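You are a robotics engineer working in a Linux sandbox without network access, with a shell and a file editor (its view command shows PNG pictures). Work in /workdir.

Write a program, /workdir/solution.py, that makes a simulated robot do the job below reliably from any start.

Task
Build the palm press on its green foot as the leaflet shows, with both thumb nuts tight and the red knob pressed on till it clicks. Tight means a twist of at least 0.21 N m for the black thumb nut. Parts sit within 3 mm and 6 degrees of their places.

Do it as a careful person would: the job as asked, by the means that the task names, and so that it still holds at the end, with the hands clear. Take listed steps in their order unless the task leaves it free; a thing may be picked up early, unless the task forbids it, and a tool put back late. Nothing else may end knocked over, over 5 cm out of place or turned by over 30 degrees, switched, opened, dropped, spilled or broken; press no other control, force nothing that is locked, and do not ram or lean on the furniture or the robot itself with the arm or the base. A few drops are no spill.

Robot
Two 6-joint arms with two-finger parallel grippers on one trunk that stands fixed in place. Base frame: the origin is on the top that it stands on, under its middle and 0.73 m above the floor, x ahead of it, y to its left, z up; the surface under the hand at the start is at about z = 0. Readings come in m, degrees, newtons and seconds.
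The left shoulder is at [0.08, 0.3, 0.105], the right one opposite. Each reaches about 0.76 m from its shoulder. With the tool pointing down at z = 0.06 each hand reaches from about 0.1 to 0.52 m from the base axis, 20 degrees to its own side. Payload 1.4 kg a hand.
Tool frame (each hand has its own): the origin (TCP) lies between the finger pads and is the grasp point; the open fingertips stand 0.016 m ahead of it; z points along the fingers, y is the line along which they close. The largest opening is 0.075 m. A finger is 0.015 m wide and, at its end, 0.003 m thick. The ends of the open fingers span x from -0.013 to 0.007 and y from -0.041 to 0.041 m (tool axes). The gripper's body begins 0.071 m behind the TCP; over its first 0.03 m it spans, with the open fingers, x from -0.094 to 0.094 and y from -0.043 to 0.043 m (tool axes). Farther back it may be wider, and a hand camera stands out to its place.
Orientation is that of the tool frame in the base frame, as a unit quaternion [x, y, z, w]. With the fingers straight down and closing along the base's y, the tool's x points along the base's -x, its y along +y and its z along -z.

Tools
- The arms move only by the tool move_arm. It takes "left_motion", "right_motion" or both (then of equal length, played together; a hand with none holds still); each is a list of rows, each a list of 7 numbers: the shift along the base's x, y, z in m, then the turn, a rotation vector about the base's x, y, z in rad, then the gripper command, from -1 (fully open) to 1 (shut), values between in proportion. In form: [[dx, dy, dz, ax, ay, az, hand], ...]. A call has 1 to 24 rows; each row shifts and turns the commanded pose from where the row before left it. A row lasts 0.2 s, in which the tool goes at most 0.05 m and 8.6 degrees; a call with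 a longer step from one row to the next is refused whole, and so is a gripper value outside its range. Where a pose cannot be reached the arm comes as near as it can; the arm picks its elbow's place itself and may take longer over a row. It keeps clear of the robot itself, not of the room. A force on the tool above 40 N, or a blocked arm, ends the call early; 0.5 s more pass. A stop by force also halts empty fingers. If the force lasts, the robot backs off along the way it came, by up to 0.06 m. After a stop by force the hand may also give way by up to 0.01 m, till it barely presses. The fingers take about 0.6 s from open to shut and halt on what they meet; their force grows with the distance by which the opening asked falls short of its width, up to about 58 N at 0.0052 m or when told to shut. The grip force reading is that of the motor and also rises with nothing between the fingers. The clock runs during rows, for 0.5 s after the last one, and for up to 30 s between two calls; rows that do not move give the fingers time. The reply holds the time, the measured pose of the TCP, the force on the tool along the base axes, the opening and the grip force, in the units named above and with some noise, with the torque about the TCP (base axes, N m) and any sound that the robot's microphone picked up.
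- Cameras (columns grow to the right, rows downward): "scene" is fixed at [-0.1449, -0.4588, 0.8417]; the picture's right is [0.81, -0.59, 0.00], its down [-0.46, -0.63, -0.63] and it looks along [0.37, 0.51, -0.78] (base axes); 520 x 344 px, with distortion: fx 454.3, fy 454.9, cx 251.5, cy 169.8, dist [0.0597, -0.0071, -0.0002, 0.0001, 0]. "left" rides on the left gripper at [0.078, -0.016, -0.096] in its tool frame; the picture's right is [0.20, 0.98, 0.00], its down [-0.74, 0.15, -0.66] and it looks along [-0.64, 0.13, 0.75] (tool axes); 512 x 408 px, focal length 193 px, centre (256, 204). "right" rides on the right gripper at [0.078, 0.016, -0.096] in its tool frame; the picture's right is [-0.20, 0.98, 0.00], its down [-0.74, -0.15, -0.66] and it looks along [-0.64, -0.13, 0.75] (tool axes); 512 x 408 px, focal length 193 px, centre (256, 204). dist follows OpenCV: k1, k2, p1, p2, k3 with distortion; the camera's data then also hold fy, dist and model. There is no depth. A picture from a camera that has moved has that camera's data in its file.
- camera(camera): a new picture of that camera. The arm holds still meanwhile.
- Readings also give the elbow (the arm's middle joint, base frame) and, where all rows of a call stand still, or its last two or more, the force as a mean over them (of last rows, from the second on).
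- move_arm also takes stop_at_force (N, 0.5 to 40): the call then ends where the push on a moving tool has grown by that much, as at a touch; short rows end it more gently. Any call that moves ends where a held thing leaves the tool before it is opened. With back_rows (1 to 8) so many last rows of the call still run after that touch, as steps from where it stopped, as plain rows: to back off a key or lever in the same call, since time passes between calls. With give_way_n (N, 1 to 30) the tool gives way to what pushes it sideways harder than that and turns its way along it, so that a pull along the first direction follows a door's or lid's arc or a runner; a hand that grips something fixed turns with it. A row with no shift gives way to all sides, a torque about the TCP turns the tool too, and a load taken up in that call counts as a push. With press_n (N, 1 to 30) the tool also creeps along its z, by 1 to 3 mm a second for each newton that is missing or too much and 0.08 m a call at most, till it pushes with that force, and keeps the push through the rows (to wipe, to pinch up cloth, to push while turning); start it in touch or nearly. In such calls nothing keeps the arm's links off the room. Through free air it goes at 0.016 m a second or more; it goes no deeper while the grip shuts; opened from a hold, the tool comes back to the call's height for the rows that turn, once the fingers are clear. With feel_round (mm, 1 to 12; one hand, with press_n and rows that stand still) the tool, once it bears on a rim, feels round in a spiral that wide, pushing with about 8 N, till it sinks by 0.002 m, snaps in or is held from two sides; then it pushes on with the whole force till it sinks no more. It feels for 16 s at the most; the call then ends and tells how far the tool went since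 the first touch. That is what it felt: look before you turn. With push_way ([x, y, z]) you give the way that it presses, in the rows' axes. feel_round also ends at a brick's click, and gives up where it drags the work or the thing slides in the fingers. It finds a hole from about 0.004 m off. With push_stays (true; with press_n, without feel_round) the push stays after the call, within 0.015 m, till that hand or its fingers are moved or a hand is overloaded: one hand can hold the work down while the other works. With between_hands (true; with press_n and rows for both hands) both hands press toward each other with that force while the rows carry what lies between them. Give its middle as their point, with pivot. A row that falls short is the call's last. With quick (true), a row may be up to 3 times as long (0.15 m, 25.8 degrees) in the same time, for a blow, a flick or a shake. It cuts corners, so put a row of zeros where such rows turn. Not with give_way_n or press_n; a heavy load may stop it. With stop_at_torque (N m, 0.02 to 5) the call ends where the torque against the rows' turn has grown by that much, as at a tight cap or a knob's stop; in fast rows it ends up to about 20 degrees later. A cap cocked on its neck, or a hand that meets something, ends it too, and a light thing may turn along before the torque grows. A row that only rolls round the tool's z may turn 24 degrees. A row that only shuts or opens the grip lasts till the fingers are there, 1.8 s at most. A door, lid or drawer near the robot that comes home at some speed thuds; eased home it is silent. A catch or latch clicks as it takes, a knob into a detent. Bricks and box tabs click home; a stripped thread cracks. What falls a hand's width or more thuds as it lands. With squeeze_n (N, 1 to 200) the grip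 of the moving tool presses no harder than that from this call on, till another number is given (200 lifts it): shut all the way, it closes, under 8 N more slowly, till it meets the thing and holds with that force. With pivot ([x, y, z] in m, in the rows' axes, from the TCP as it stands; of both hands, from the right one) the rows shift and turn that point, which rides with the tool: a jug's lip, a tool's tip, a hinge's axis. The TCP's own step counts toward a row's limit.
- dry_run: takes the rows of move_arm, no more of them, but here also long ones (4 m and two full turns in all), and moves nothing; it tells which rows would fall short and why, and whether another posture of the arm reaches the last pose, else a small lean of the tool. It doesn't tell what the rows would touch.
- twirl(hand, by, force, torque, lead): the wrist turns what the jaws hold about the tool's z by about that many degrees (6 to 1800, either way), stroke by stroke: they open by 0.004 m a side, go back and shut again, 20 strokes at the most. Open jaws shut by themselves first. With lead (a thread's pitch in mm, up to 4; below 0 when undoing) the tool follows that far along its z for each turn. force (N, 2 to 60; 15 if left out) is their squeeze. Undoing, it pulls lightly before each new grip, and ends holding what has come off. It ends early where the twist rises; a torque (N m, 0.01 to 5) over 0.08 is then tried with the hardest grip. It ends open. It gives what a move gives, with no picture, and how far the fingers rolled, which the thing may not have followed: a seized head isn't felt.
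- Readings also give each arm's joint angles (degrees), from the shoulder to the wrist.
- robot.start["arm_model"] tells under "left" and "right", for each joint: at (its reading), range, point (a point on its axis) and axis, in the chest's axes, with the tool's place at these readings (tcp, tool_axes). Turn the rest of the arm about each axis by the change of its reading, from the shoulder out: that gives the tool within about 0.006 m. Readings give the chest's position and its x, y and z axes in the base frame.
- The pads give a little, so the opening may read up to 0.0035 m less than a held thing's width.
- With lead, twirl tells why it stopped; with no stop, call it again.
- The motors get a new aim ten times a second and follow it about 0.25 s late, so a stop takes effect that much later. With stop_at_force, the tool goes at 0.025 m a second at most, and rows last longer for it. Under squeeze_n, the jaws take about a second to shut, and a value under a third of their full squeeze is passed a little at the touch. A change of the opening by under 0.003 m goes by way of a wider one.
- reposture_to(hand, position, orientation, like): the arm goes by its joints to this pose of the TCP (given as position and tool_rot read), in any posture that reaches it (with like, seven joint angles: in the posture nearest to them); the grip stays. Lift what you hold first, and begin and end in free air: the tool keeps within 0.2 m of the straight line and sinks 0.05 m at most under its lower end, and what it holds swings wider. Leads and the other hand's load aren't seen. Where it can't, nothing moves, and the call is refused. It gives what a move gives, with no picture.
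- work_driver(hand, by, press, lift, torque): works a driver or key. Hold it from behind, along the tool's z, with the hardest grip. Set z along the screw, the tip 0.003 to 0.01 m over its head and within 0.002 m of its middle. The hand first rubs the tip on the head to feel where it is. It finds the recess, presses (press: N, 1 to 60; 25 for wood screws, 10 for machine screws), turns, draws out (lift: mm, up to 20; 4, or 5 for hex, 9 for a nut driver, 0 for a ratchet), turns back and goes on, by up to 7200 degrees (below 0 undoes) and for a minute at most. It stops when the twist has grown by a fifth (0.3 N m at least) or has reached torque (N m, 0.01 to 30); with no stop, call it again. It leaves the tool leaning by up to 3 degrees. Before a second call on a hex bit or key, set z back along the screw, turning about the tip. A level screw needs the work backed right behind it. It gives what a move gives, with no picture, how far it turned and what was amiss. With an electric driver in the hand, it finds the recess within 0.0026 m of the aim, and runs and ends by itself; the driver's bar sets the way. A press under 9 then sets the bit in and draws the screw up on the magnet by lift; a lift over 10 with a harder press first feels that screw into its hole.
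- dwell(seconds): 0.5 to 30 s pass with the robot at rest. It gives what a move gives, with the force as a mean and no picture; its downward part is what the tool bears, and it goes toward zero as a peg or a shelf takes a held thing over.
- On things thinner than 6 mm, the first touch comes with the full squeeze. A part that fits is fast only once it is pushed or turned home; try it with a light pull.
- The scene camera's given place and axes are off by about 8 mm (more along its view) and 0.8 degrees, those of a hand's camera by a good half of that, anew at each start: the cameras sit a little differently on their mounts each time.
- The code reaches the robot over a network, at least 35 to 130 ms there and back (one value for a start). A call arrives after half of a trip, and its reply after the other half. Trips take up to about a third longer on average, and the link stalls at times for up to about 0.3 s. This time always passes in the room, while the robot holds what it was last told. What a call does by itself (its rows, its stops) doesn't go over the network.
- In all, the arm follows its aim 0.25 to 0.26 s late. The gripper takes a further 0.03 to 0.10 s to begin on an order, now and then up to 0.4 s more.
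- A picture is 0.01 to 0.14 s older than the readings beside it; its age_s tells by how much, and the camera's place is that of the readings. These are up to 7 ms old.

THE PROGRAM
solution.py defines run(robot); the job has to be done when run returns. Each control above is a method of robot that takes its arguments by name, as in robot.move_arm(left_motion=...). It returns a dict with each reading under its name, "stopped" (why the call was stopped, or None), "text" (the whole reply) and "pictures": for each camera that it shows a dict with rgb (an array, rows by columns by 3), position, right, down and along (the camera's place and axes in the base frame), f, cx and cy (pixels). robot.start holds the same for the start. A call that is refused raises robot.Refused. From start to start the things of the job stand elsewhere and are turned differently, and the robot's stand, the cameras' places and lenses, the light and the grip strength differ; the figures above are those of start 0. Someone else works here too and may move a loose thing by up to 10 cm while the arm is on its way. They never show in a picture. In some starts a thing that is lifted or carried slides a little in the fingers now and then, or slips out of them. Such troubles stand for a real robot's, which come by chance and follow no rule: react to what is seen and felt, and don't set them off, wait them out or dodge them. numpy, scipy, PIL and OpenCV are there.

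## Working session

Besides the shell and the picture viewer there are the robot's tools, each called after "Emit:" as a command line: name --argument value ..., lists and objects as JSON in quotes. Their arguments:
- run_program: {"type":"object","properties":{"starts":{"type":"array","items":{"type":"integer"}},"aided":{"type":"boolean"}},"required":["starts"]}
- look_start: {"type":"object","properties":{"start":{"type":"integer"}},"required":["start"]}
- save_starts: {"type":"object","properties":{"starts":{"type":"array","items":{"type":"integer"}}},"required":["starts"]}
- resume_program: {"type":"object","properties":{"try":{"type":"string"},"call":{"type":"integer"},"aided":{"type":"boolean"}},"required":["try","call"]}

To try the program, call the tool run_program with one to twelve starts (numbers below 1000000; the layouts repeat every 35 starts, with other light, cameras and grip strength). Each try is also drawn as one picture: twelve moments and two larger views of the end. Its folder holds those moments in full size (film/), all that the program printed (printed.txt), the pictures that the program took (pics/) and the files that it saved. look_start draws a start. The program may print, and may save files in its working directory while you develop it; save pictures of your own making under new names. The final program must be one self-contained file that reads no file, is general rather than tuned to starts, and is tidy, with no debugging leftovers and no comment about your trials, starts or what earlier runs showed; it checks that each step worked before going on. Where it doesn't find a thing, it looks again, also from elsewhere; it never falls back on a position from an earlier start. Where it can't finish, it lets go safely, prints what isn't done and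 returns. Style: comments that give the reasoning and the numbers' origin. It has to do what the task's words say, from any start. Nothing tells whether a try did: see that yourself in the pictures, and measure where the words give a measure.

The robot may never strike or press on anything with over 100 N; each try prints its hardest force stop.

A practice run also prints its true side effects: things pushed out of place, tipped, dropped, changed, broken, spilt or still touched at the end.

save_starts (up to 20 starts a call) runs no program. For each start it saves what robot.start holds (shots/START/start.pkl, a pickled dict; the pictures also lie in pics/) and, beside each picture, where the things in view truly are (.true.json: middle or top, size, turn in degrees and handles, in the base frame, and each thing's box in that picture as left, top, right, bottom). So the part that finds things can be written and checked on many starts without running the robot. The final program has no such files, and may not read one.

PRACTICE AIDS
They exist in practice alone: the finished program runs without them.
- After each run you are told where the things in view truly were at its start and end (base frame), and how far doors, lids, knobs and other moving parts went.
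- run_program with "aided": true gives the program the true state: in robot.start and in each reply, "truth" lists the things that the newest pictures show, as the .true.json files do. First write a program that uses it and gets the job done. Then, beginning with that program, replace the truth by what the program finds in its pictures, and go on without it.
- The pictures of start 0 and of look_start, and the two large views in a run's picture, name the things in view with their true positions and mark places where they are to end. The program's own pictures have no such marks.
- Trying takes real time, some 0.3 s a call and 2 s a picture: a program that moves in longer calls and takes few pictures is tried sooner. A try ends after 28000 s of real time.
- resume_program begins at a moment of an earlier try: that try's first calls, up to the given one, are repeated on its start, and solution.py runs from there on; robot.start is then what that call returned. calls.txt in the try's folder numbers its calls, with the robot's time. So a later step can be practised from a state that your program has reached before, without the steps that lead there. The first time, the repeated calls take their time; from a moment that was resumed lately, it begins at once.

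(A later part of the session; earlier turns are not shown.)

```bash
cd /workdir && cat src/d_vision.py src/e_calibration.py
```

```text
# ---------------------------------------------------------------- pictures

def camera_pose(picture):
    axes = np.column_stack([picture["right"], picture["down"], picture["along"]])
    return pose(picture["position"], Rotation.from_matrix(axes).as_matrix())


def sample(image, pixels, smoothing=cv2.INTER_LINEAR):
    """An image's values at a 2-d array of pixel positions; zero outside it."""
    return cv2.remap(image, pixels.astype(np.float32), None, smoothing)


def ramp(values, zero_at, one_at):
    return np.clip((values - zero_at) / (one_at - zero_at), 0, 1)


class View:
    """A picture from a hand's camera, with the camera's pose in the room."""

    def __init__(self, arm, picture):
        self.arm, self.posture, self.opening = arm, arm.posture(), arm.opening
        self.rgb = np.asarray(picture["rgb"])
        self.focus = picture["f"]
        self.centre = np.array([picture["cx"], picture["cy"]]) - 0.5  # counts pixel middles
        self.foot_fit = None
        self.follow_calibration()

    def follow_calibration(self):
        """Take the pose from the arm's calibration and blank out the hand itself."""
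        mount = self.arm.mount(self.arm.errors)
        self.frame = self.arm.tool_at(self.posture, self.arm.errors) @ mount
        hand = self.outline_mask(hand_pieces(self.opening), mount)
        self.clear = 1 - cv2.dilate(hand, np.ones((7, 7), np.uint8))
        self.clear[:3] = self.clear[-3:] = self.clear[:, :3] = self.clear[:, -3:] = 0

    @property
    def eye(self):
        return self.frame[:3, 3]

    def project(self, points, camera=None):
        """Pixel positions; what lies behind the camera lands far outside the picture."""
        seen = carry(inverse(self.frame if camera is None else camera), points)
        depth = seen[..., 2:]
        pixels = self.centre + self.focus * seen[..., :2] / np.maximum(depth, 0.01)
        return np.where(depth > 0.01, pixels, -1e4)

    def shows(self, points):
        return sample(self.clear, self.project(points)[None], cv2.INTER_NEAREST)[0] > 0

    def outline_mask(self, pieces, camera=None):
        """The pixels covered by some convex pieces, each given by its points."""
        mask = np.zeros(self.rgb.shape[:2], np.uint8)
        for points in pieces:
            pixels = self.project(points.reshape(-1, 3), camera)
            pixels = pixels[pixels[:, 0] > -1e4]
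            if len(pixels):
                cv2.fillConvexPoly(mask, cv2.convexHull(np.rint(pixels).astype(np.int32)), 1)
        return mask

    def smooth(self, blur=0.6):
        return cv2.GaussianBlur(self.rgb.astype(np.float32), (0, 0), blur)

    def tones(self):
        """Brightness, redness and blueness against the bench top, as logarithms.

        Ratios to the bench cancel the camera's colour cast; the last two also ignore shadows.
        """
        red, green, blue = cv2.split(np.log((self.smooth(0.8) + 4) / (self.arm.bench_colour + 4)))
        return green, red - green, blue - green

    def colour(self, name):
        """How much each pixel has the named colour, from 0 to 1."""
        return COLOURS[name](*self.tones()).astype(np.float32)


# Each ramp runs from a tone that the bench or a shadow may have to one that the part has.
COLOURS = {
    "green": lambda light, red, blue: ramp(red, -0.2, -0.36),
    "brass": lambda light, red, blue: ramp(blue, -0.4, -0.8),
    "red": lambda light, red, blue: ramp(red, 0.45, 0.8),
    "black": lambda light, red, blue: (ramp(light, -0.3, -0.6) * ramp(blue, -0.05, 0.05)
                                       * ramp(abs(red), 0.3, 0.15)),
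    "steel": lambda light, red, blue: (ramp(light, -0.8, -0.5) * ramp(blue, 0.01, 0.06)
                                       * ramp(abs(red), 0.3, 0.15)),
    "ground": lambda light, red, blue: ramp(blue, 0.13, 0.07),
    "hole": lambda light, red, blue: ramp(light, -0.5, -1.3),
    "wood": lambda light, red, blue: ramp(red, 0.05, 0.12) * ramp(blue, -0.05, -0.12),
    "paper": lambda light, red, blue: ramp(light, -0.5, -0.2) * ramp(blue, 0.05, 0.11),
    "bench": lambda light, red, blue: ramp(np.hypot(red, blue), 0.13, 0.07),
}


def normals_of(view, camera, points, tangents):
    """Pixel positions of edge points and the unit normals of their edges in the picture."""
    pixels = view.project(points, camera)
    along = view.project(points + 0.1 * MM * tangents, camera) - pixels
    return pixels, along[:, ::-1] * (1, -1) / (norm(along)[:, None] + 1e-12)


def find_edges(image, pixels, normals, reach):
    """Offset along each normal to the clearest colour step within reach, and its size."""
    offsets = np.arange(-reach - 1, reach + 1.01, 0.5)
    across = pixels[:, None] + offsets[:, None] * normals[:, None]
    along = normals[:, None, ::-1] * (1, -1)
    profile = np.atleast_3d(sum(sample(image, across + k * along, cv2.INTER_CUBIC)
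                                for k in (-1, 0, 1)) / 3)
    steps = norm(profile[:, 2:] - profile[:, :-2])
    before, here, after, offsets = steps[:, :-2], steps[:, 1:-1], steps[:, 2:], offsets[2:-2]
    peaks = here * ((here >= before) & (here > after))
    best = np.argmax(peaks * np.exp(-(offsets / reach) ** 2), axis=1)
    at = np.arange(len(pixels)), best
    bend = np.minimum(before[at] - 2 * here[at] + after[at], -1e-6)
    return offsets[best] + np.clip(0.25 * (before[at] - after[at]) / bend, -0.5, 0.5), peaks[at]


def visible_edges(view, thing, others=()):
    """The thing's edge points and tangents that nothing hides in this view."""
    points, tangents = thing.edges(view.eye)
    seen = view.shows(points)
    for other in (thing, *others):
        if seen.any():
            seen[seen] = ~other.hides(points[seen], view.eye)
    return points[seen], tangents[seen]


def edge_equations(view, image, camera, points, tangents, reach):
    """Normal equations for the camera step that lays the points onto the picture's edges.

    Also returns each point's weight: near 1 on a clear edge that is already met, else near 0.
    """
    if len(points) == 0:
        return np.zeros((6, 6)), np.zeros(6), np.zeros(0)
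    pixels, normals = normals_of(view, camera, points, tangents)
    offsets, sizes = find_edges(image, pixels, normals, reach)
    # Grain makes steps of up to about 3 grey levels.
    support = sizes ** 2 / (sizes ** 2 + 6 ** 2) / (1 + (offsets / (0.3 * reach)) ** 2) ** 2
    # Edges under 2.5 pixels apart blur into one another.
    apart = pixels[:, None] - pixels
    ahead = abs(np.einsum("ijk,ik->ij", apart, normals))
    beside = abs(np.einsum("ijk,ik->ij", apart, normals[:, ::-1] * (1, -1)))
    crowded = ((ahead > 0.6) & (ahead < 2.5) & (beside < 1.5)).any(1)
    # Neighbouring points err together, so each counts as good to 0.3 of the reach only.
    weights = support * np.where(crowded, 0.1, 1) / (0.3 * reach) ** 2
    seen = carry(inverse(camera), points)
    slopes = np.c_[normals, -(normals * seen[:, :2]).sum(1) / seen[:, 2]]
    slopes *= view.focus / seen[:, 2:]
    slopes = np.c_[-slopes, np.cross(slopes, seen)]
    return slopes.T @ (slopes * weights[:, None]), slopes.T @ (weights * offsets), support


def fit_camera(view, image, edges, start, spreads, reaches):
    """Move a camera from its start pose, held there by the spreads, till the edges match.

    Returns the pose, the information that the picture alone gives, and the points' weights.
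    """
    camera, hold = start, np.diag(1 / np.square(spreads))
    for reach in reaches:
        information, pull, support = edge_equations(view, image, camera, *edges, reach)
        camera = camera @ step(np.linalg.solve(information + hold,
                                               pull + hold @ step_between(camera, start)))
    return camera, information, support


def fit_thing(thing, views, spreads, reaches, others=(), about=None):
    """Move a thing till its edges match in the views.

    The spreads hold it at its pose; they are about its middle unless a frame is given.
    Returns the moved thing and the share of its visible edges that are met.
    """
    moved = Thing(thing.kind, thing.frame)
    hold = step_outside(inverse(pose(thing.middle) if about is None else about) @ thing.frame)
    hold = hold.T @ np.diag(1 / np.square(spreads)) @ hold
    images = [view.smooth() for view in views]
    for reach in reaches:
        total, pulls, met = hold.copy(), hold @ step_between(moved.frame, thing.frame), [[]]
        for view, image in zip(views, images):
            information, pull, support = edge_equations(
                view, image, view.frame, *visible_edges(view, moved, others), reach)
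            # A step of the thing acts like the opposite step of the camera.
            like = -step_outside(inverse(view.frame) @ moved.frame)
            total, pulls = total + like.T @ information @ like, pulls + like.T @ pull
            met.append(support)
        moved.frame = moved.frame @ step(np.linalg.solve(total, pulls))
    met = np.concatenate(met)
    return moved, met.sum() / max(len(met), 15)


def best_shift(evidence, mask, reach):
    """The shift in pixels that lays a mask over the most evidence, which is signed."""
    padded = np.pad(evidence.astype(np.float32), reach)
    scores = cv2.matchTemplate(padded, mask.astype(np.float32), cv2.TM_CCORR)
    return np.array(cv2.minMaxLoc(scores)[3]) - reach


class Plan:
    """A top-down grid over the bench; rows run along x, columns along y."""

    def __init__(self, least, most, cell):
        self.least, self.cell = np.array(least), cell
        self.places = np.stack(np.meshgrid(*(np.arange(a, b, cell) for a, b in zip(least, most)),
                                           indexing="ij"), -1)

    def pixels(self, view, height):
        return view.project(np.dstack([self.places, np.full(self.places.shape[:2], height)]))

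    def offsets(self, reach):
        """The x and y of the cells of a square kernel."""
        count = int(np.ceil(reach / self.cell))
        return self.cell * np.mgrid[-count:count + 1, -count:count + 1]


def mean_under(image, kernel):
    kernel = kernel.astype(np.float32)
    return cv2.filter2D(image.astype(np.float32), -1, kernel / kernel.sum(),
                        borderType=cv2.BORDER_CONSTANT)


# ---------------------------------------------------------------- calibration

def measure_bench_colour(arm, views):
    """Most of what lies just before the robot is bare bench, so the median is its colour."""
    plan, colours = Plan((0.1, -0.4), (0.4, 0.4), 5 * MM), []
    for view in views:
        pixels = plan.pixels(view, 0)
        colours.append(sample(view.rgb, pixels)[sample(view.clear, pixels) > 0])
    arm.bench_colour = np.median(np.vstack(colours), axis=0).astype(np.float32)


def fit_fingers(arm, views):
    """Find the camera on its mount from the outline of the open fingers.

    The fingers are dark and keep still while the background changes, so a bright
    percentile over the views shows them against a plain ground.
    """
    view = views[0]
    image = np.percentile([each.rgb for each in views], 75, axis=0).astype(np.float32)
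    image = cv2.GaussianBlur(image, (0, 0), 0.6)
    grey = image.mean(2).astype(np.uint8)
    dark = grey < cv2.threshold(grey, 0, 1, cv2.THRESH_OTSU)[0]
    edges = np.vstack([line_points(*(MM * np.array([start, end]) + (0, view.opening / 2, 0))
                                   * (1, side, 1), count)
                       for start, end, count in FINGER_OUTLINE for side in (-1, 1)])
    fits = []
    for nearer in (-8 * MM, 0, 8 * MM):
        start = arm.given_mount @ pose(nearer * UP)
        mask = view.outline_mask(hand_pieces(view.opening), start)
        shift = best_shift(dark - 0.5, mask, 45)
        # The middle of a finger is about 0.1 m from the lens.
        start = start @ pose([*(-shift * 0.1 / view.focus), 0])
        fits.append(fit_camera(view, image, (edges[:, :3], edges[:, 3:]), start, ERROR_SPREADS[1],
                               (16, 12, 9, 6, 4, 3, 2, 2)))
    mount, information, support = max(fits, key=lambda fit: fit[2].mean())
    note('fingers', arm.name, support.mean(), step_between(arm.given_mount, mount) / ([MM] * 3 + [DEG] * 3))  #DBG
    arm.finger_fit = mount, information
    arm.errors[1] = step_between(arm.given_mount, mount)


def spot_foot(views):
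    """The foot, to within the uncalibrated arms' 3 cm: the one green plate of its size."""
    plan, best, found = Plan((0.0, -0.65), (0.55, 0.65), 4 * MM), 0.55, None
    plate, (x, y) = SHAPES["foot"][0], plan.offsets(0.125)
    for view in views:
        green = sample(view.colour("green") * view.clear, plan.pixels(view, plate.high))
        for heading in DEG * np.arange(0, 180, 10):
            cos, sin = np.cos(heading), np.sin(heading)
            beyond = np.maximum(abs(x * cos + y * sin) - plate.half_x,
                                abs(y * cos - x * sin) - plate.half_y)
            scores = (mean_under(green, beyond < 0)
                      - mean_under(green, (beyond > 10 * MM) & (beyond < 25 * MM)))
            scores[plan.places[..., 0] > 0.42] = 0  # farther out stands the leaflet's drawing
            if scores.max() > best:
                best, place = scores.max(), plan.places.reshape(-1, 2)[scores.argmax()]
                found = Thing("foot", pose([*place, 0], turn(heading * UP)))
    note('foot', best, found and found.frame[:2])  #DBG
    return found


def match_foot_roughly(view, foot):
    """Measure a camera's pose that may be 40 pixels off, by the foot's green outline."""
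    green = view.colour("green")
    plate = Thing("foot", foot.frame)
    plate.solids = plate.solids[:1]
    outline = [plate.edges(view.eye)[0]]
    view.foot_fit = None
    if view.shows(outline[0]).mean() < 0.4:
        return
    shift = best_shift((green - 0.5) * view.clear, view.outline_mask(outline), 50)
    middle = view.project(foot.place) - view.centre
    expected, seen = np.r_[middle, view.focus], np.r_[middle + shift, view.focus]
    view.frame = view.frame @ pose(axes=turn(np.cross(seen / norm(seen),
                                                      expected / norm(expected))))
    points, tangents = visible_edges(view, plate)
    inside = cv2.erode(view.outline_mask(outline), np.ones((5, 5), np.uint8))
    if len(points):
        rim = sample(inside, view.project(points)[None], cv2.INTER_NEAREST)[0] == 0
        camera, information, support = fit_camera(
            view, 100 * green, (points[rim], tangents[rim]), view.frame,
            [15 * MM] * 3 + [5 * DEG] * 3, (16, 12, 9, 6, 6))
        if support.sum() > 30:  # shadows shift the whole outline, so it counts for a tenth
            view.foot_fit = camera, information / 10


def match_foot(view, foot, others=()):
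    """Measure the camera's pose against the foot's edges; keep it if enough of them match."""
    camera, information, support = fit_camera(
        view, view.smooth(), visible_edges(view, foot, others), view.frame,
        [5 * MM] * 3 + [2 * DEG] * 3, (4, 3, 3, 2, 2, 2))
    good = support.sum() > max(40, 0.3 * len(support))
    view.foot_fit = (camera, information) if good else None


def whitener(information, floor):
    """Turns a pose's error into standard deviations, allowing for a floor of other errors."""
    spread = np.linalg.inv(information + np.eye(6)) + np.diag(np.square(floor))
    return np.linalg.cholesky(np.linalg.inv(spread)).T


def fit_errors(arm, views):
    """Fit the arm's errors to its views of the foot and of its own fingers.

    Returns how many views agree with the result.
    """
    views = [view for view in views if view.foot_fit]
    # The error model leaves about 0.3 mm and 0.08 degrees unexplained.
    scales = [whitener(view.foot_fit[1], [0.3 * MM] * 3 + [0.08 * DEG] * 3) for view in views]
    finger_scale = whitener(arm.finger_fit[1], [0.2 * MM] * 3 + [0.1 * DEG] * 3)

    def misses(scores):
        errors = USUAL_ERRORS + ERROR_SPREADS * scores.reshape(5, 6)
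        mount = arm.mount(errors)
        return np.array([finger_scale @ step_between(arm.finger_fit[0], mount)] + [
            scale @ step_between(view.foot_fit[0], arm.tool_at(view.posture, errors) @ mount)
            for view, scale in zip(views, scales)])

    scores = ((arm.errors - USUAL_ERRORS) / ERROR_SPREADS).ravel()
    for _ in range(3):
        miss = misses(scores)
        slopes = np.array([(misses(scores + 0.01 * unit) - miss).ravel() / 0.01
                           for unit in np.eye(30)]).T
        weights = np.ones(len(miss))
        for _ in range(8):  # reweighting drops a view that has locked onto the wrong edges
            weighted = slopes.T * np.repeat(weights, 6)
            change = -np.linalg.solve(weighted @ slopes + np.eye(30),
                                      weighted @ miss.ravel() + scores)
            left = np.square(miss + (slopes @ change).reshape(-1, 6)).sum(1)
            weights = 1 / (1 + (left / max(15, 2 * np.median(left))) ** 2)
        scores = scores + change
    arm.errors = USUAL_ERRORS + ERROR_SPREADS * scores.reshape(5, 6)
    note('errors', arm.name, left.round(0), 'prior', (scores ** 2).sum())  #DBG
    return int((left[1:] < 25).sum())


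def centre_room(arms, foot):
    """Shift and turn the room's frame so that the two bases lie where they should, on average."""
    left, right = (carry(arm.stand(arm.errors), arm.base) for arm in arms)
    axes = turn(np.arctan2(*(left - right)[:2]) * UP)
    change = pose((arms[0].base + arms[1].base - axes @ (left + right)) * (0.5, 0.5, 0), axes)
    foot.frame = change @ foot.frame
    for arm in arms:
        base = pose(arm.base)
        arm.errors[2] = step_between(base, change @ arm.stand(arm.errors) @ base)


def calibrate(arms, views, foot):
    """Calibrate both arms; returns for each how many of its views bear the result out."""
    own = {arm: [view for view in views if view.arm is arm] for arm in arms}
    for arm in arms:
        fit_fingers(arm, own[arm])
    for match in [match_foot_roughly] * 2 + [match_foot] * 3:
        centre_room(arms, foot)
        for view in views:
            view.follow_calibration()
            match(view, foot)
        agreeing = [fit_errors(arm, own[arm]) for arm in arms]
    for view in views:
        view.follow_calibration()
    return agreeing


def viewpoints(arm, target, count, allowed, avoid=(), lowest=0.175):
    """Joint angles, as unlike as can be, from which the camera has the target in full view."""
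    bearing = np.arctan2(*(target - arm.base)[1::-1])
    options = []
    for roll, tilt, lean, height, column in itertools.product(
            DEG * np.arange(-90, 91, 30), DEG * np.array([5, 15, 25, 40]),
            DEG * np.array([-20, 0, 20]), (lowest, lowest + 0.05), (-0.45, 0, 0.45)):
        axes = hand_axes(bearing, tilt, lean) @ turn(roll * UP)
        camera = pose(height * UP, axes) @ arm.given_mount
        # The fingers fill the picture from just above its middle down; aim above them.
        ray = camera[:3, :3] @ [column, -0.6, 1]
        if ray[2] > -0.6 * norm(ray):
            continue
        spot = camera[:3, 3] + ray * (target[2] - camera[2, 3]) / ray[2]
        tool = pose(target - spot + height * UP, axes)
        joints = arm.joints_for(tool)
        if spare_angle(joints) > 0 and allowed(arm, joints):
            options.append(joints)
    chosen = list(avoid) or options[:1]
    while options and len(chosen) < len(avoid) + count:
        # Roll spans three times the range of the other joints, so it is scaled down.
        gaps = norm((np.array(options)[:, None] - chosen) * (1, 1, 1, 1, 1, 0.4)).min(1)
        chosen.append(options.pop(int(gaps.argmax())))
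    return sorted(chosen[len(avoid):], key=lambda joints: joints[5])
```

```bash
cd /workdir && cat src/f_search.py src/g_motion.py src/h_grasp.py dev.py
```

```text
# ---------------------------------------------------------------- finding things

# What each part looks like from above, in mm: height and radius of its clearest circle,
# and the colours between pairs of radii at that height.
LOOKS = {
    "bridge": (24, 7.5, [("hole", 0, 5), ("green", 13, 17)]),
    "die": (20, 12.6, [("brass", 0, 11)]),
    "knob": (25, 20.8, [("red", 0, 18)]),
    "nut": (15, 14.7, [("hole", 0, 3), ("black", 6, 13)]),
    "sleeve": (75, 11, [("hole", 0, 3), ("steel", 6.5, 10)]),
    "ram": (90, 14, [("steel", 0, 13)]),
    "spring": (29, 11.5, [("steel", 9, 11.5), ("ground", 17, 22)]),
}
# How freely a fit may move a thing that stands on the bench.
STANDING = [10 * MM, 10 * MM, 0.3 * MM, 0.1 * DEG, 0.1 * DEG, 10 * DEG]


def mosaics(views, plan, heights):
    """The views' tones laid onto level planes and averaged, steep and near views first.

    Only what truly lies in a plane comes out sharp in it.
    """
    sums = np.zeros((len(heights), *plan.places.shape[:2], 4), np.float32)
    for view in views:
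        rows, columns = np.indices(view.clear.shape)
        rays = np.dstack([columns - view.centre[0], rows - view.centre[1], view.focus + 0 * rows])
        steep = np.maximum(-rays @ view.frame[2, :3] / norm(rays), 0)
        weight = (view.clear * steep ** 4 / view.eye[2] ** 2).astype(np.float32)
        weighted = cv2.merge([tone * weight for tone in view.tones()] + [weight])
        lens = np.array([[view.focus, 0, view.centre[0]], [0, view.focus, view.centre[1]], UP])
        for total, height in zip(sums, heights):
            cells = [[0, plan.cell, plan.least[0]], [plan.cell, 0, plan.least[1]], height * UP, UP]
            total += cv2.warpPerspective(weighted, lens @ inverse(view.frame)[:3] @ cells,
                                         total.shape[1::-1],
                                         flags=cv2.INTER_LINEAR | cv2.WARP_INVERSE_MAP)
    return np.moveaxis(sums[..., :3] / (sums[..., 3:] + 1e-3), -1, 1)


def circle_scores(tones, plan, radius):
    """How well the edges round each cell run along a circle: 1 at best, 0 for clutter."""
    doubled, strength = 0, 0
    for tone, scale in zip(tones, (1, 2, 3)):  # hues vary less than brightness does
        down, right = np.gradient(scale * cv2.GaussianBlur(tone, (0, 0), 0.7), plan.cell / MM)
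        doubled, strength = doubled + (down + 1j * right) ** 2, strength + down ** 2 + right ** 2
    doubled /= strength + 0.012 ** 2  # grain makes slopes of about 1 % per mm
    x, y = plan.offsets(radius + 2 * MM)
    ring = abs(np.hypot(x, y) - radius) < 1.2 * MM
    kernel = ring * np.exp(2j * np.arctan2(y, x)) / ring.sum()
    return sum(cv2.filter2D(part(doubled).astype(np.float32), -1, part(kernel).astype(np.float32))
               for part in (np.real, np.imag))


def look_scores(kind, tones, plan):
    """How much each cell of the mosaic at the kind's height looks like that part's middle."""
    _, radius, zones = LOOKS[kind]
    scores = np.maximum(circle_scores(tones, plan, radius * MM), 0)
    for colour, inner, outer in zones:
        out = np.hypot(*plan.offsets(outer * MM)) / MM
        scores *= mean_under(COLOURS[colour](*tones), (out >= inner) & (out <= outer))
    return scores


def bridge_heading(tones, plan, place):
    """The direction in which green runs on both sides of the bushing."""
    headings = DEG * np.arange(0, 180, 2)
    top = [(x, y, 0) for x in range(-60, 61, 6) for y in range(-18, 19, 3)]
    cells = np.array([(MM * np.array(top) @ turn(heading * UP).T)[:, :2] + place - plan.least
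                      for heading in headings]) / plan.cell
    return headings[sample(COLOURS["green"](*tones), cells[..., ::-1]).sum(1).argmax()]


def sightings(kinds, views, plan, free):
    """Likely places of parts on the free cells of the plan, as (score, thing), best first."""
    found = []
    for kind, tones in zip(kinds, mosaics(views, plan, [LOOKS[kind][0] * MM for kind in kinds])):
        scores = look_scores(kind, tones, plan) * free
        for _ in range(4):
            score, place = scores.max(), plan.places.reshape(-1, 2)[scores.argmax()]
            scores[norm(plan.places - place) < 20 * MM] = 0
            heading = bridge_heading(tones, plan, place) if kind == "bridge" else 0
            found.append((score, Thing(kind, pose([*place, 0], turn(heading * UP)))))
    return sorted(found, key=lambda each: -each[0])


def leaflet_fronts(tones, plan):
    """For each column of the plan, the x at which the bench gives way to a leaflet."""
    paper = mean_under(COLOURS["paper"](*tones), np.ones((4, 4))) > 0.5
    paper[plan.places[..., 0] < 0.35] = False  # nearer, what is pale is robot or kit
    paper[-1] = True
    # The median passes over steel parts, which are as pale as paper but narrow.
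    fronts = plan.places[paper.argmax(0), 0, 0]
    fronts = median_filter(fronts, int(0.15 / plan.cell), mode="nearest")
    return minimum_filter1d(fronts, int(0.03 / plan.cell))


def best_views(thing, views, count=5):
    whole = [view for view in views if view.shows(thing.edges(view.eye)[0]).mean() > 0.6]
    return sorted(whole, key=lambda view: norm(view.eye - thing.place))[:count]


class Bench:
    """The foot, the parts, and all else that the hands have to keep clear of."""

    def __init__(self, views, foot):
        self.foot = foot
        self.parts = [Thing(kind) for kind in (*LOOKS, "sleeve", "nut")]
        self.plan = plan = Plan((-0.05, -0.66), (0.66, 0.66), 1.5 * MM)
        floor = mosaics(views, plan, [0])[0]
        self.fronts = leaflet_fronts(floor, plan)
        covered = (COLOURS["bench"](*floor) < 0.5) & (COLOURS["green"](*floor) < 0.2)
        walled = covered[abs(plan.places[:, 0, 0] - 0.28) < 0.12].mean(0) > 0.9
        self.wall = plan.places[0, walled & (plan.places[0, :, 1] < -0.45), 1].max(initial=-0.7)
        # Wooden holders stand up to 38 mm high, the arms' base plates under 10.
        self.patches = [(self.distances_to(COLOURS["wood"](*floor) > 0.5), 38 * MM),
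                        (self.distances_to(COLOURS["black"](*floor) > 0.5), 10 * MM)]
        self.fixed = [Thing("robot", pose())]

    def distances_to(self, mask):
        """Each cell's distance from those patches of a mask that are wider than any part."""
        wide = cv2.morphologyEx(mask.astype(np.uint8), cv2.MORPH_OPEN,
                                np.ones((int(45 * MM / self.plan.cell),) * 2, np.uint8))
        return self.plan.cell * np.minimum(cv2.distanceTransform(1 - wide, cv2.DIST_L2, 5), 1000)

    def things(self, *but):
        return [thing for thing in (self.foot, *self.parts)
                if thing.frame is not None and thing not in but]

    def loose(self):
        return [part for part in self.parts if part.frame is not None and not part.fitted]

    def distance(self, points, *but):
        """How far points are from everything but the named things; beyond 5 cm only roughly."""
        cells = np.rint((points[:, :2] - self.plan.least) / self.plan.cell).astype(int)
        rows, columns = np.clip(cells, 0, np.array(self.plan.places.shape[:2]) - 1).T
        x, y, z = points.T
        # A leaflet leans back by 27 degrees.
        gaps = [0.89 * (self.fronts[columns] - x) + 0.45 * z, y - self.wall,
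                2 * z]  # the bench's height is known best, so half the gap to it will do
        gaps += [thing.distance(points) for thing in self.fixed]
        gaps += [np.hypot(distances[rows, columns], np.maximum(z - height, 0))
                 for distances, height in self.patches]
        gaps = np.min(gaps, axis=0)
        for thing in self.things(*but):
            near = norm(points - thing.place) < thing.reach + 0.05
            if near.any():
                gaps[near] = np.minimum(gaps[near], thing.distance(points[near]))
        return gaps

    def free_cells(self, plan, height, *but):
        points = np.insert(plan.places.reshape(-1, 2), 2, height, axis=1)
        return (self.distance(points, *but) > 3 * MM).reshape(plan.places.shape[:2]).astype(np.uint8)

    def stopovers(self, part, arms, tilts):
        """Poses for a part on the most open spots that are handy for the arms."""
        plan = Plan((-0.05, -0.7), (0.6, 0.7), 5 * MM)
        low, high = (plan.cell * cv2.distanceTransform(self.free_cells(plan, height, part),
                                                       cv2.DIST_L2, 5) for height in (0.005, 0.07))
        scores = np.minimum(low, 0.06) + np.minimum(high, 0.12)  # the hand is wider at the top
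        scores[low < norm(part.hull[:, :2]).max() + 12 * MM] = -np.inf
        x, y = plan.places[..., 0], plan.places[..., 1] - self.foot.place[1]
        scores[(x < 0.1) | (y > 0.22) | (y < -0.32)] = -np.inf  # keep to the kit's own area
        # An arm is freest from 0.22 to 0.38 m off its base.
        strains = [np.maximum(abs(norm(plan.places - arm.base[:2]) - 0.3) - 0.08, 0) for arm in arms]
        frames = []
        for strain in strains + [np.mean(strains, axis=0)]:
            handy = scores - 0.4 * strain
            if np.isfinite(handy.max()):
                spot = plan.places.reshape(-1, 2)[handy.argmax()]
                scores[norm(plan.places - spot) < 0.04] = -np.inf
                frames += [part.resting([*spot, 0], turn(heading * DEG * UP) @ turn([0, tilt * DEG, 0]))
                           for heading in range(0, 360, 15) for tilt in tilts]
        return frames

    def find_missing(self, views, plan=None):
        """Give each part whose place is unknown the best place that the views bear out."""
        missing, plan = [part for part in self.parts if part.frame is None], plan or self.plan
        free, checked = self.free_cells(plan, 5 * MM), []
        for score, thing in sightings(sorted({part.kind for part in missing}), views, plan, free):
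            if score > 0.25:
                thing, met = fit_thing(thing, best_views(thing, views), STANDING, (4, 3, 2, 2),
                                       self.things())
                checked.append((score * met, thing))
        for score, thing in sorted(checked, key=lambda each: -each[0]):
            for part in missing:
                # True parts reach 0.15 and more, chance likenesses stay under 0.12.
                if (part.frame is None and part.kind == thing.kind and score > 0.135
                        and self.distance(np.array([thing.place + 5 * MM * UP]))[0] > 3 * MM):
                    part.frame = thing.frame
                    note('found', part.kind, part.place, score)  #DBG


# ---------------------------------------------------------------- moving about

def reachable_near(arm, tool):
    """Joints for the tool's place; where the wrist or the reach run out, it swings outward."""
    across = np.cross(tool[:3, 3] - arm.base, UP)
    for swing in DEG * np.arange(0, 60, 2):
        joints = arm.joints_for(pose(tool[:3, 3],
                                     turn(across / norm(across) * swing) @ tool[:3, :3]))
        if joints[3] <= HIGHEST[3] and joints[2] >= 28 * DEG:
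            break
    return np.clip(joints, LOWEST, HIGHEST)


def straight(arm, start, end, spacing=0.02, swing=7 * DEG):
    """Joint angles along a straight line between two poses."""
    change = step_between(start, end)
    count = int(max(norm(change[:3]) / spacing, norm(change[3:]) / swing)) + 1
    return [reachable_near(arm, blend(start, end, (i + 1) / count)) for i in range(count)]


def route(arm, start, end, height):
    """Joint angles that lead up to a height, round the arm's base, and down to the end.

    The hand turns about the vertical, so that what it carries stays upright, and it turns
    the way round that the roll joint allows.
    """
    tops = [raised(tool, max(0, height - tool[2, 3])) for tool in (start, end)]
    offsets = np.array([top[:3, 3] - arm.base for top in tops])
    polar = np.c_[norm(offsets[:, :2]), np.arctan2(offsets[:, 1], offsets[:, 0]), offsets[:, 2]]
    by_joints = (reachable_near(arm, tops[1]) - reachable_near(arm, tops[0]))[[0, 5]].sum()
    spin = np.arctan2(end[1, 1], end[0, 1]) - np.arctan2(start[1, 1], start[0, 1])
    spin += 2 * np.pi * np.round((by_joints - spin) / (2 * np.pi))
    rest = turn_of(start[:3, :3].T @ turn(-spin * UP) @ end[:3, :3])
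    count = int(max(norm(offsets[1] - offsets[0]) / 0.035,
                    np.hypot(spin, norm(rest)) / (7 * DEG))) + 1
    path = straight(arm, start, tops[0], 0.035)
    for share in np.arange(1, count + 1) / count:
        out, bearing, up = polar[0] + share * (polar[1] - polar[0])
        path.append(reachable_near(arm, pose(
            arm.base + (out * np.cos(bearing), out * np.sin(bearing), up),
            turn(share * spin * UP) @ start[:3, :3] @ turn(share * rest))))
    return path + straight(arm, tops[1], end)


def point_slopes(arm, point):
    """How a point of the tool frame shifts with each joint's turn."""
    tool, points, ways = chain(arm.base, arm.joints + arm.errors[0])
    return np.cross(ways, carry(tool, point) - points).T


def drive(arm, path, rest=0, learn=False, push=0.0):
    """Take the joints along a path, each aim lying ahead by what its friction holds back.

    Two rows of rest let the lag die away. In free air, what is then still missing can be
    learnt for the next move. A push adds the strain that presses the pads down that hard.
    """
    passed = turned_at = arm.joints
    sides, aims = np.zeros(6), []
    strain = -push * point_slopes(arm, PAD)[2] / STIFFNESS
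    for joints in path + path[-1:] * rest:
        moving = abs(joints - passed) > 0.04 * DEG
        new_sides = np.where(moving, np.sign(joints - passed), sides)
        turned_at = np.where(new_sides != sides, passed, turned_at)
        passed, sides = np.where(moving, joints, passed), new_sides
        aims.append(joints + arm.lead(joints, sides) + strain)
    arm.target = path[-1]
    arm.send(arm.rows_through(aims))
    if learn:  # joints move in jerks of about 0.3 degrees, so shorter moves tell nothing
        missing = np.clip(arm.target - arm.joints, -0.5 * DEG, 0.5 * DEG)
        missing *= abs(passed - turned_at) > 0.35 * DEG
        arm.trims += 0.3 * missing * [sides > 0, sides < 0]


def glide(arm, tool, speed=0.05, **options):
    """Go straight to a pose, at a speed in m/s."""
    drive(arm, straight(arm, arm.tool_for(arm.joints), tool, 0.2 * speed, 3 * DEG), **options)


def home_in(arm, point, place, within):
    """Nudge a point of the tool frame to a place; its height counts least.

    Each joint that moves adds its own jerk, so as few as possible do: the wrist's two light
    ones (with a level hand, the elbow for its pitch), and the shoulder only for the height.
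    """
    weights = np.array([1, 1, 0.3])
    for count in range(12):
        miss = place - carry(arm.tool, point)
        if norm(miss * weights) < within + 0.06 * MM * count:
            note('homed', count, miss / MM)  #DBG
            return
        if count > 2 and norm(miss) > 6 * MM:
            break
< truncated lines 284-294 >
...it is sent")


def set_opening(arm, opening, rows=3, **options):
    arm.grip = float(np.clip(1 - 2 * opening / WIDEST, -1, 1))
    arm.send([arm.aim] * rows, **options)


def link_gap(bench, arm, joints, *but):
    """How near the wrist and the forearm, some 35 mm in radius, come to anything."""
    elbow, pitch, swing = carry(arm.stand(arm.errors), chain(arm.base, joints)[1][2:5])
    points = np.vstack([np.linspace(elbow, pitch, 12), np.linspace(pitch, swing, 4)])
    return bench.distance(points, *but).min() - 35 * MM


def clearance(bench, arm, joints):
    """How near the arm, its hand and its load would come to anything at these joint angles."""
    points = hand_surface(round(arm.opening, 2))
    if arm.held:
        points = np.vstack([points, carry(arm.in_hand, arm.held.hull)])
    return min(bench.distance(carry(arm.tool_for(joints), points), arm.held).min(),
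               link_gap(bench, arm, joints, arm.held))


def at_middle(arm, tool, height):
    """The tool's pose swung round the arm's base to the open space between mast and leaflet."""
    bearing = -30 * DEG * arm.side
    swing = bearing - np.arctan2(*(tool[:3, 3] - arm.base)[1::-1])
    place = arm.base * (1, 1, 0) + turn(bearing * UP) @ [0.23, 0, height]
    return pose(place, turn(swing * UP) @ tool[:3, :3])


def safety(bench, arm, path):
    """The share of the wanted clearance that a path keeps: 20 mm, or less near a tight end."""
    gaps = np.array([clearance(bench, arm, joints) for joints in path])
    places = np.array([chain(arm.base, joints)[0][:2, 3] for joints in path])
    wanted = np.minimum(0.02, np.minimum(*(gaps[end] - MM + 0.2 * norm(places - places[end])
                                           for end in (0, -1))))
    return 1 - (np.maximum(wanted - gaps, 0) / np.maximum(wanted, 4 * MM)).max()


def travel(bench, arm, end, **options):
    """Go over everything to a pose: directly if that is clear, else higher or by the middle."""
    start = arm.goal
    lowest = carry(start @ arm.in_hand, arm.held.hull)[:, 2].min() if arm.held else np.inf
    hanging = max(start[2, 3] - lowest, 16 * MM)
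    low = hanging + 0.025 + max(thing.top for thing in bench.things(arm.held))
    best = 0.3, None
    for height, detour in itertools.product((low, low + 0.05, low + 0.1), (False, True)):
        stops = [start, end]
        if detour:
            stops[1:1] = [at_middle(arm, tool, height) for tool in (start, end)]
        path = [joints for pair in zip(stops, stops[1:]) for joints in route(arm, *pair, height)]
        share = safety(bench, arm, [arm.target] + path)
        if share > best[0] and arm.can_follow(path):
            best = share, path
            if share > 0.8:
                break
    note('travel', arm.name, end[:3, 3], 'safety', best[0], len(best[1] or []), height, detour)  #DBG
    if best[1] is None:
        raise Failed(f"the {arm.name} arm has no clear way")
    drive(arm, best[1], **options)


# ---------------------------------------------------------------- choosing a grasp

Handling = collections.namedtuple("Handling", "width holds home entry approach")
Grasp = collections.namedtuple("Grasp", "merit part arm in_hand lift put")

# For each part in mm: its width where it is gripped; heights on it for the pads, best first;
# and the heights of its underside where it belongs, where it meets its seat on the way down,
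# and where it is clear of all that stands round the seat.
HANDLING = {kind: Handling(*(MM * np.array(size) for size in sizes)) for kind, sizes in {
    "die": (26, [23, 12, 4], 10, 18, 25),
    "sleeve": (22, [50, 66], 18, 123, 130),
    "bridge": (36, [14, 18, 3], 93, 123, 130),
    "nut": (30, [15, 18, 11, 1], 116.5, 123, 130),
    "spring": (23, [19, 29], 109, 117, 124),
    "ram": (28, [86], 57, 117, 146),
    "knob": (42, [21, 26, 17], 147, 158, 165)}.items()}
BRIDGE_HOLDS = MM * np.array([0, -25, 25, -50, 50])  # along its length
SPARE, RELEASE = 14 * MM, 8 * MM  # the opening beyond a part's width, to take it and to let go
# At about 15 degrees the pads lie under the wrist, which then bears a push best.
BEST_TILT = 15 * DEG
# Tilts at which a part may be let go on the bench, best first. Squat ones right themselves.
STOPOVER_TILTS = {"die": [[0], [-15, 15], [-90, 90, -78, 78, -102, 102]],
                  "nut": [[0], [-15, 15], [-90, 90, -82, 82, -98, 98]],
                  "knob": [[0], [-10, 10], [-60, 60, -75, 75]],
                  "spring": [[0], [-10, 10]], "bridge": [[0], [-90, 90]]}
STROKE_STEP = 7.5 * DEG  # what one row turns a nut by


def holding(hold, tilt):
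    """A part's pose in the tool frame. The hand tilts about the line between the pads."""
    axes = hand_axes(0, tilt)
    return inverse(pose(hold - axes @ PAD, axes))


def look_alikes(part, frame):
    """The poses of a part that cannot be told from this one."""
    frames = [spun(frame, angle * DEG) for angle in range(0, 360, 10)]
    if part.kind in ("sleeve", "spring") and abs(frame[2, 2]) < 0.5:
        frames += [each @ pose(part.height * UP, turn([np.pi, 0, 0])) for each in frames]
    return frames[::18] if part.kind == "bridge" else frames


@functools.lru_cache(maxsize=None)
def hand_round(kind, spare):
    """Points on the hand, open round a part and shut on it, and their distance from the pads."""
    shut = hand_surface(HANDLING[kind].width)
    points = np.vstack([hand_surface(HANDLING[kind].width + spare),
                        shut[(shut[:, 2] < -15 * MM) & (shut[:, 2] > -58 * MM)]])
    return points, norm(points - PAD)


def hand_room(bench, part, tool, spare):
    """The room for the hand at a part: 0 is none, 1 is ample.

    Errors of angle count the more, the farther a point of the hand is from the pads.
    """
    hand, far = hand_round(part.kind, spare)
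    gaps = bench.distance(carry(tool, hand), part)
    return ((gaps - 0.5 * MM - 0.02 * far) / (2.5 * MM + 0.09 * far)).min()


def best_pose(bench, arm, part, frames, in_hand, rise, spare, least=0.0):
    """Of some poses, the best to hold a part in, and up to a height above it.

    Returns (merit, pose). A merit of 1 means ample room for hand and joints; what does not
    beat the least one is passed over.
    """
    hand, options = hand_round(part.kind, spare)[0], []
    for frame in frames:
        tool = frame @ inverse(in_hand)
        if (hand @ tool[2, :3]).min() + tool[2, 3] < 0:
            continue
        low, high = arm.joints_for(tool), arm.joints_for(raised(tool, rise))
        reach = min(spare_angle(low), spare_angle(high)) / (6 * DEG) + 0.2
        ease = 1 - 0.03 * abs(low[5]) - 0.1 * abs(low[4]) - abs(tool[2, 1])
        if any(abs(low - joints).max() < 12 * DEG for joints in arm.barred):
            ease *= 0.2
        options.append((min(reach, ease), frame, tool, low))
    best = 0, None
    for bound, frame, tool, low in sorted(options, key=lambda option: -option[0]):
        if bound <= max(best[0], least):
            break
        room = hand_room(bench, part, tool, spare)
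        if room > 0:
            room = min(room, link_gap(bench, arm, low, part) / 0.02)
        merit = bound * min(1, np.tanh(1.5 * room) / 0.9)
        if merit > max(best[0], least):
            best = merit, frame
    return best


def choose_grasp(bench, arms, part, goals, rise):
    """The grasp that best serves both to lift a part and to lower it into one of some poses."""
    fallen = 0 if part.upright else np.arccos(part.frame[2, 2])
    tilts = {way * fallen + tilt * DEG for way in (-1, 1)
             for tilt in range(-40, 61, 10 if part.upright else 4)}
    ways = [((1 - 0.12 * rank - 6 * abs(along)) * (0.3 + 0.7 * np.exp(-abs(tilt - BEST_TILT) / 3)),
             holding([along, 0, height], tilt))
            for rank, height in enumerate(HANDLING[part.kind].holds) for tilt in sorted(tilts)
            for along in (BRIDGE_HOLDS if part.kind == "bridge" else [0])]
    best = Grasp(0, part, None, None, None, None)
    for (liking, in_hand), arm in itertools.product(sorted(ways, key=lambda way: -way[0]), arms):
        if liking <= best.merit:
            break
        up, lift = best_pose(bench, arm, part, look_alikes(part, part.frame), in_hand, 0.03,
                             SPARE, best.merit / liking)
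        if up:
            down, put = best_pose(bench, arm, part, goals, in_hand, rise, RELEASE,
                                  best.merit / liking / up)
            if down:
                best = Grasp(liking * up * down, part, arm, in_hand, lift, put)
    return best


def grasp_for_seat(bench, arms, part, seat):
    sizes = HANDLING[part.kind]
    return choose_grasp(bench, arms, part, look_alikes(part, seat), sizes.approach - sizes.home)


def grasp_for_stopover(bench, arms, part):
    """A grasp to stand a part on open bench; one that is upside down first goes on its side."""
    for tilts in STOPOVER_TILTS.get(part.kind, [[0]]):
        grasp = choose_grasp(bench, arms, part, bench.stopovers(part, arms, tilts), 0.03)
        if grasp.merit or part.upright:
            break
    return grasp


def next_grasp(bench, arms, parts, seat):
    """What to move next to get one of the parts onto its seat, and whether it goes right there.

    If no grasp serves well at both ends, the part or one in its way is first set down elsewhere.
    """
    def direct():
        return max((grasp_for_seat(bench, arms, part, seat) for part in parts),
                   key=lambda grasp: grasp.merit)

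    best = first = direct()
    value = first.merit
    for part in sorted(bench.loose(), key=lambda part: norm(part.place - first.part.place)):
        if value > 0.25:
            break
        grasp, frame = grasp_for_stopover(bench, arms, part), part.frame
        share = 0.2 if part.kind == "ram" else 0.5  # a detour is a risk, the more with the tall ram
        if share * grasp.merit > value:
            part.frame = grasp.put
            worth = share * min(grasp.merit, direct().merit)
            part.frame = frame
            if worth > value:
                best, value = grasp, worth
    if value == 0:
        raise Failed(f"no hand can get at the {parts[0].kind}")
    return best, best is first


def press_would_hide(bench, arms, part):
    """Whether a part that is at hand now would be hard to get at beside the finished press."""
    def ease():
        return choose_grasp(bench, arms, part, look_alikes(part, part.frame), 0.03).merit

    bench.fixed.append(Thing("press", bench.foot.frame))
    later = ease()
    bench.fixed.pop()
    return later < 0.15 and ease() > max(3 * later, 0.08)


def choose_stroke(bench, arms, nut, sinking):
    """The arm and the tool's poses for the longest clockwise stroke about a nut's axis."""
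    best = 0, None, []
    for arm, tilt in itertools.product(arms, DEG * np.arange(0, 31, 5)):
        def possible(tool, arm=arm):
            joints = arm.joints_for(tool)
            return (spare_angle(joints) > 0 and link_gap(bench, arm, joints) > 0.015
                    and hand_room(bench, nut, raised(tool, -sinking), SPARE) > 0.25)

        bearing = np.arctan2(*(nut.place - arm.base)[1::-1])
        on_nut = inverse(holding(HANDLING["nut"].holds[0] * UP, tilt))
        tools = [spun(pose(nut.place), bearing - count * STROKE_STEP) @ on_nut
                 for count in range(-18, 19)]
        for good, stroke in itertools.groupby(tools, possible):
            stroke = list(stroke)
            merit = good * len(stroke) * (1 - tilt)  # an upright hand has more pad on the nut
            if merit > best[0]:
                best = merit, arm, stroke
    return best[1:]




# ======== development wrapper
import pickle as _pk, time as _time, os as _os, traceback as _tb
np.set_printoptions(precision=3, suppress=True, linewidth=200)
_LOG = []; _T0 = _time.time(); _NOTES = [None]; _TRUTH = {}; _CLOCK = [0]
def note(*a):
    s = '[%d %.0fs] ' % (_call(), _CLOCK[0]) + ' '.join('%.3f' % x if isinstance(x, (float, np.floating)) else str(x).replace('\n', '') for x in a)
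    if _NOTES[0]: _NOTES[0].write(s + '\n'); _NOTES[0].flush()
    else: print(s)
_KIND = {'brass nest die':'die','spacer sleeve':'sleeve','green press bridge':'bridge','return spring':'spring','steel ram':'ram','black thumb nut':'nut','red palm knob':'knob'}
_BASE = [0]
def _call(): return _BASE[0] + len(_LOG) - 1
def _named():
    import sys, types
    if 'sol_dev' not in sys.modules:
        m = sys.modules['sol_dev'] = types.ModuleType('sol_dev')
        for k, v in list(globals().items()):
            if isinstance(v, type) and v.__module__ == Job.__module__ or k in ('Handling', 'Grasp'): setattr(m, k, v)
        for v in list(vars(m).values()):
            if isinstance(v, type): v.__module__ = 'sol_dev'
def checkpoint(job, *what):
    if _NOTES[0]:
        _named(); _pk.dump((job, what), open('ck%03d.pkl' % _call(), 'wb')); note('CK', *what[:2])
def restore(robot, path):
    _named(); job, what = _pk.load(open('/workdir/' + path, 'rb')); _BASE[0] = int(path[-7:-4])
    for arm in job.arms: arm.robot = robot
    return job, what
def debug_view(view, thing):
    """save a zoomed overlay; return the truth of that kind"""
    if not _NOTES[0]: return ''
    p = visible_edges(view, thing)[0]
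    if len(p):
        u = view.project(p); c = (u.min(0) + u.max(0)) / 2; S = 300 / (np.ptp(u, axis=0).max() + 30)
        im = cv2.warpAffine(view.rgb[..., ::-1], np.array([[S, 0, 150 - S * c[0]], [0, S, 150 - S * c[1]]]), (300, 300), flags=cv2.INTER_CUBIC)
        for x, y in np.rint((u - c) * S + 150).astype(int): im[y - 1:y + 1, x - 1:x + 1] = (0, 255, 255)
        _os.makedirs('dbg', exist_ok=True); cv2.imwrite('dbg/%03d_%s.png' % (_call(), thing.kind), im)
    return [(t['centre'], t.get('tilt')) for t in _LOG[-1][2].get('truth') or [] if _KIND.get(t['name']) == thing.kind and norm(t['centre'][:2] - thing.place[:2]) < 0.04]
class _Rec:
    def __init__(s, r): s._r = r; s.start = r.start; s.Refused = r.Refused; _LOG.append(('start', {}, r.start)); s.truth = r.start.get('truth')
    def __reduce__(s): return (str, ('robot',))
    def __getattr__(s, n):
        def f(**k):
            try: r = getattr(s._r, n)(**k)
            except s.Refused as e:
                _LOG.append((n, k, str(e))); note('REFUSED', n, e); raise
            _LOG.append((n, k, r)); _CLOCK[0] = r.get('clock', _CLOCK[0]); s.truth = r.get('truth')
            extra = {a: b for a, b in r.items() if b and not a.startswith(('left', 'right', 'chest')) and a not in ('text', 'clock', 'pictures', 'truth', 'taken') and not a.startswith(('stopped in', 'stops so', 'dry'))}
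            if extra: note('REPLY', n, extra)
            return r
        return f
_run = run
def run(robot):
    _NOTES[0] = open('notes.txt', 'w')
    try: _run(_Rec(robot))
    except BaseException:
        note(_tb.format_exc().replace('\n', ' | ')); print(_tb.format_exc()[-500:])
    finally:
        note('END real', _time.time() - _T0, 'cpu', _time.process_time()); _pk.dump(_LOG, open('log.pkl', 'wb'))
```

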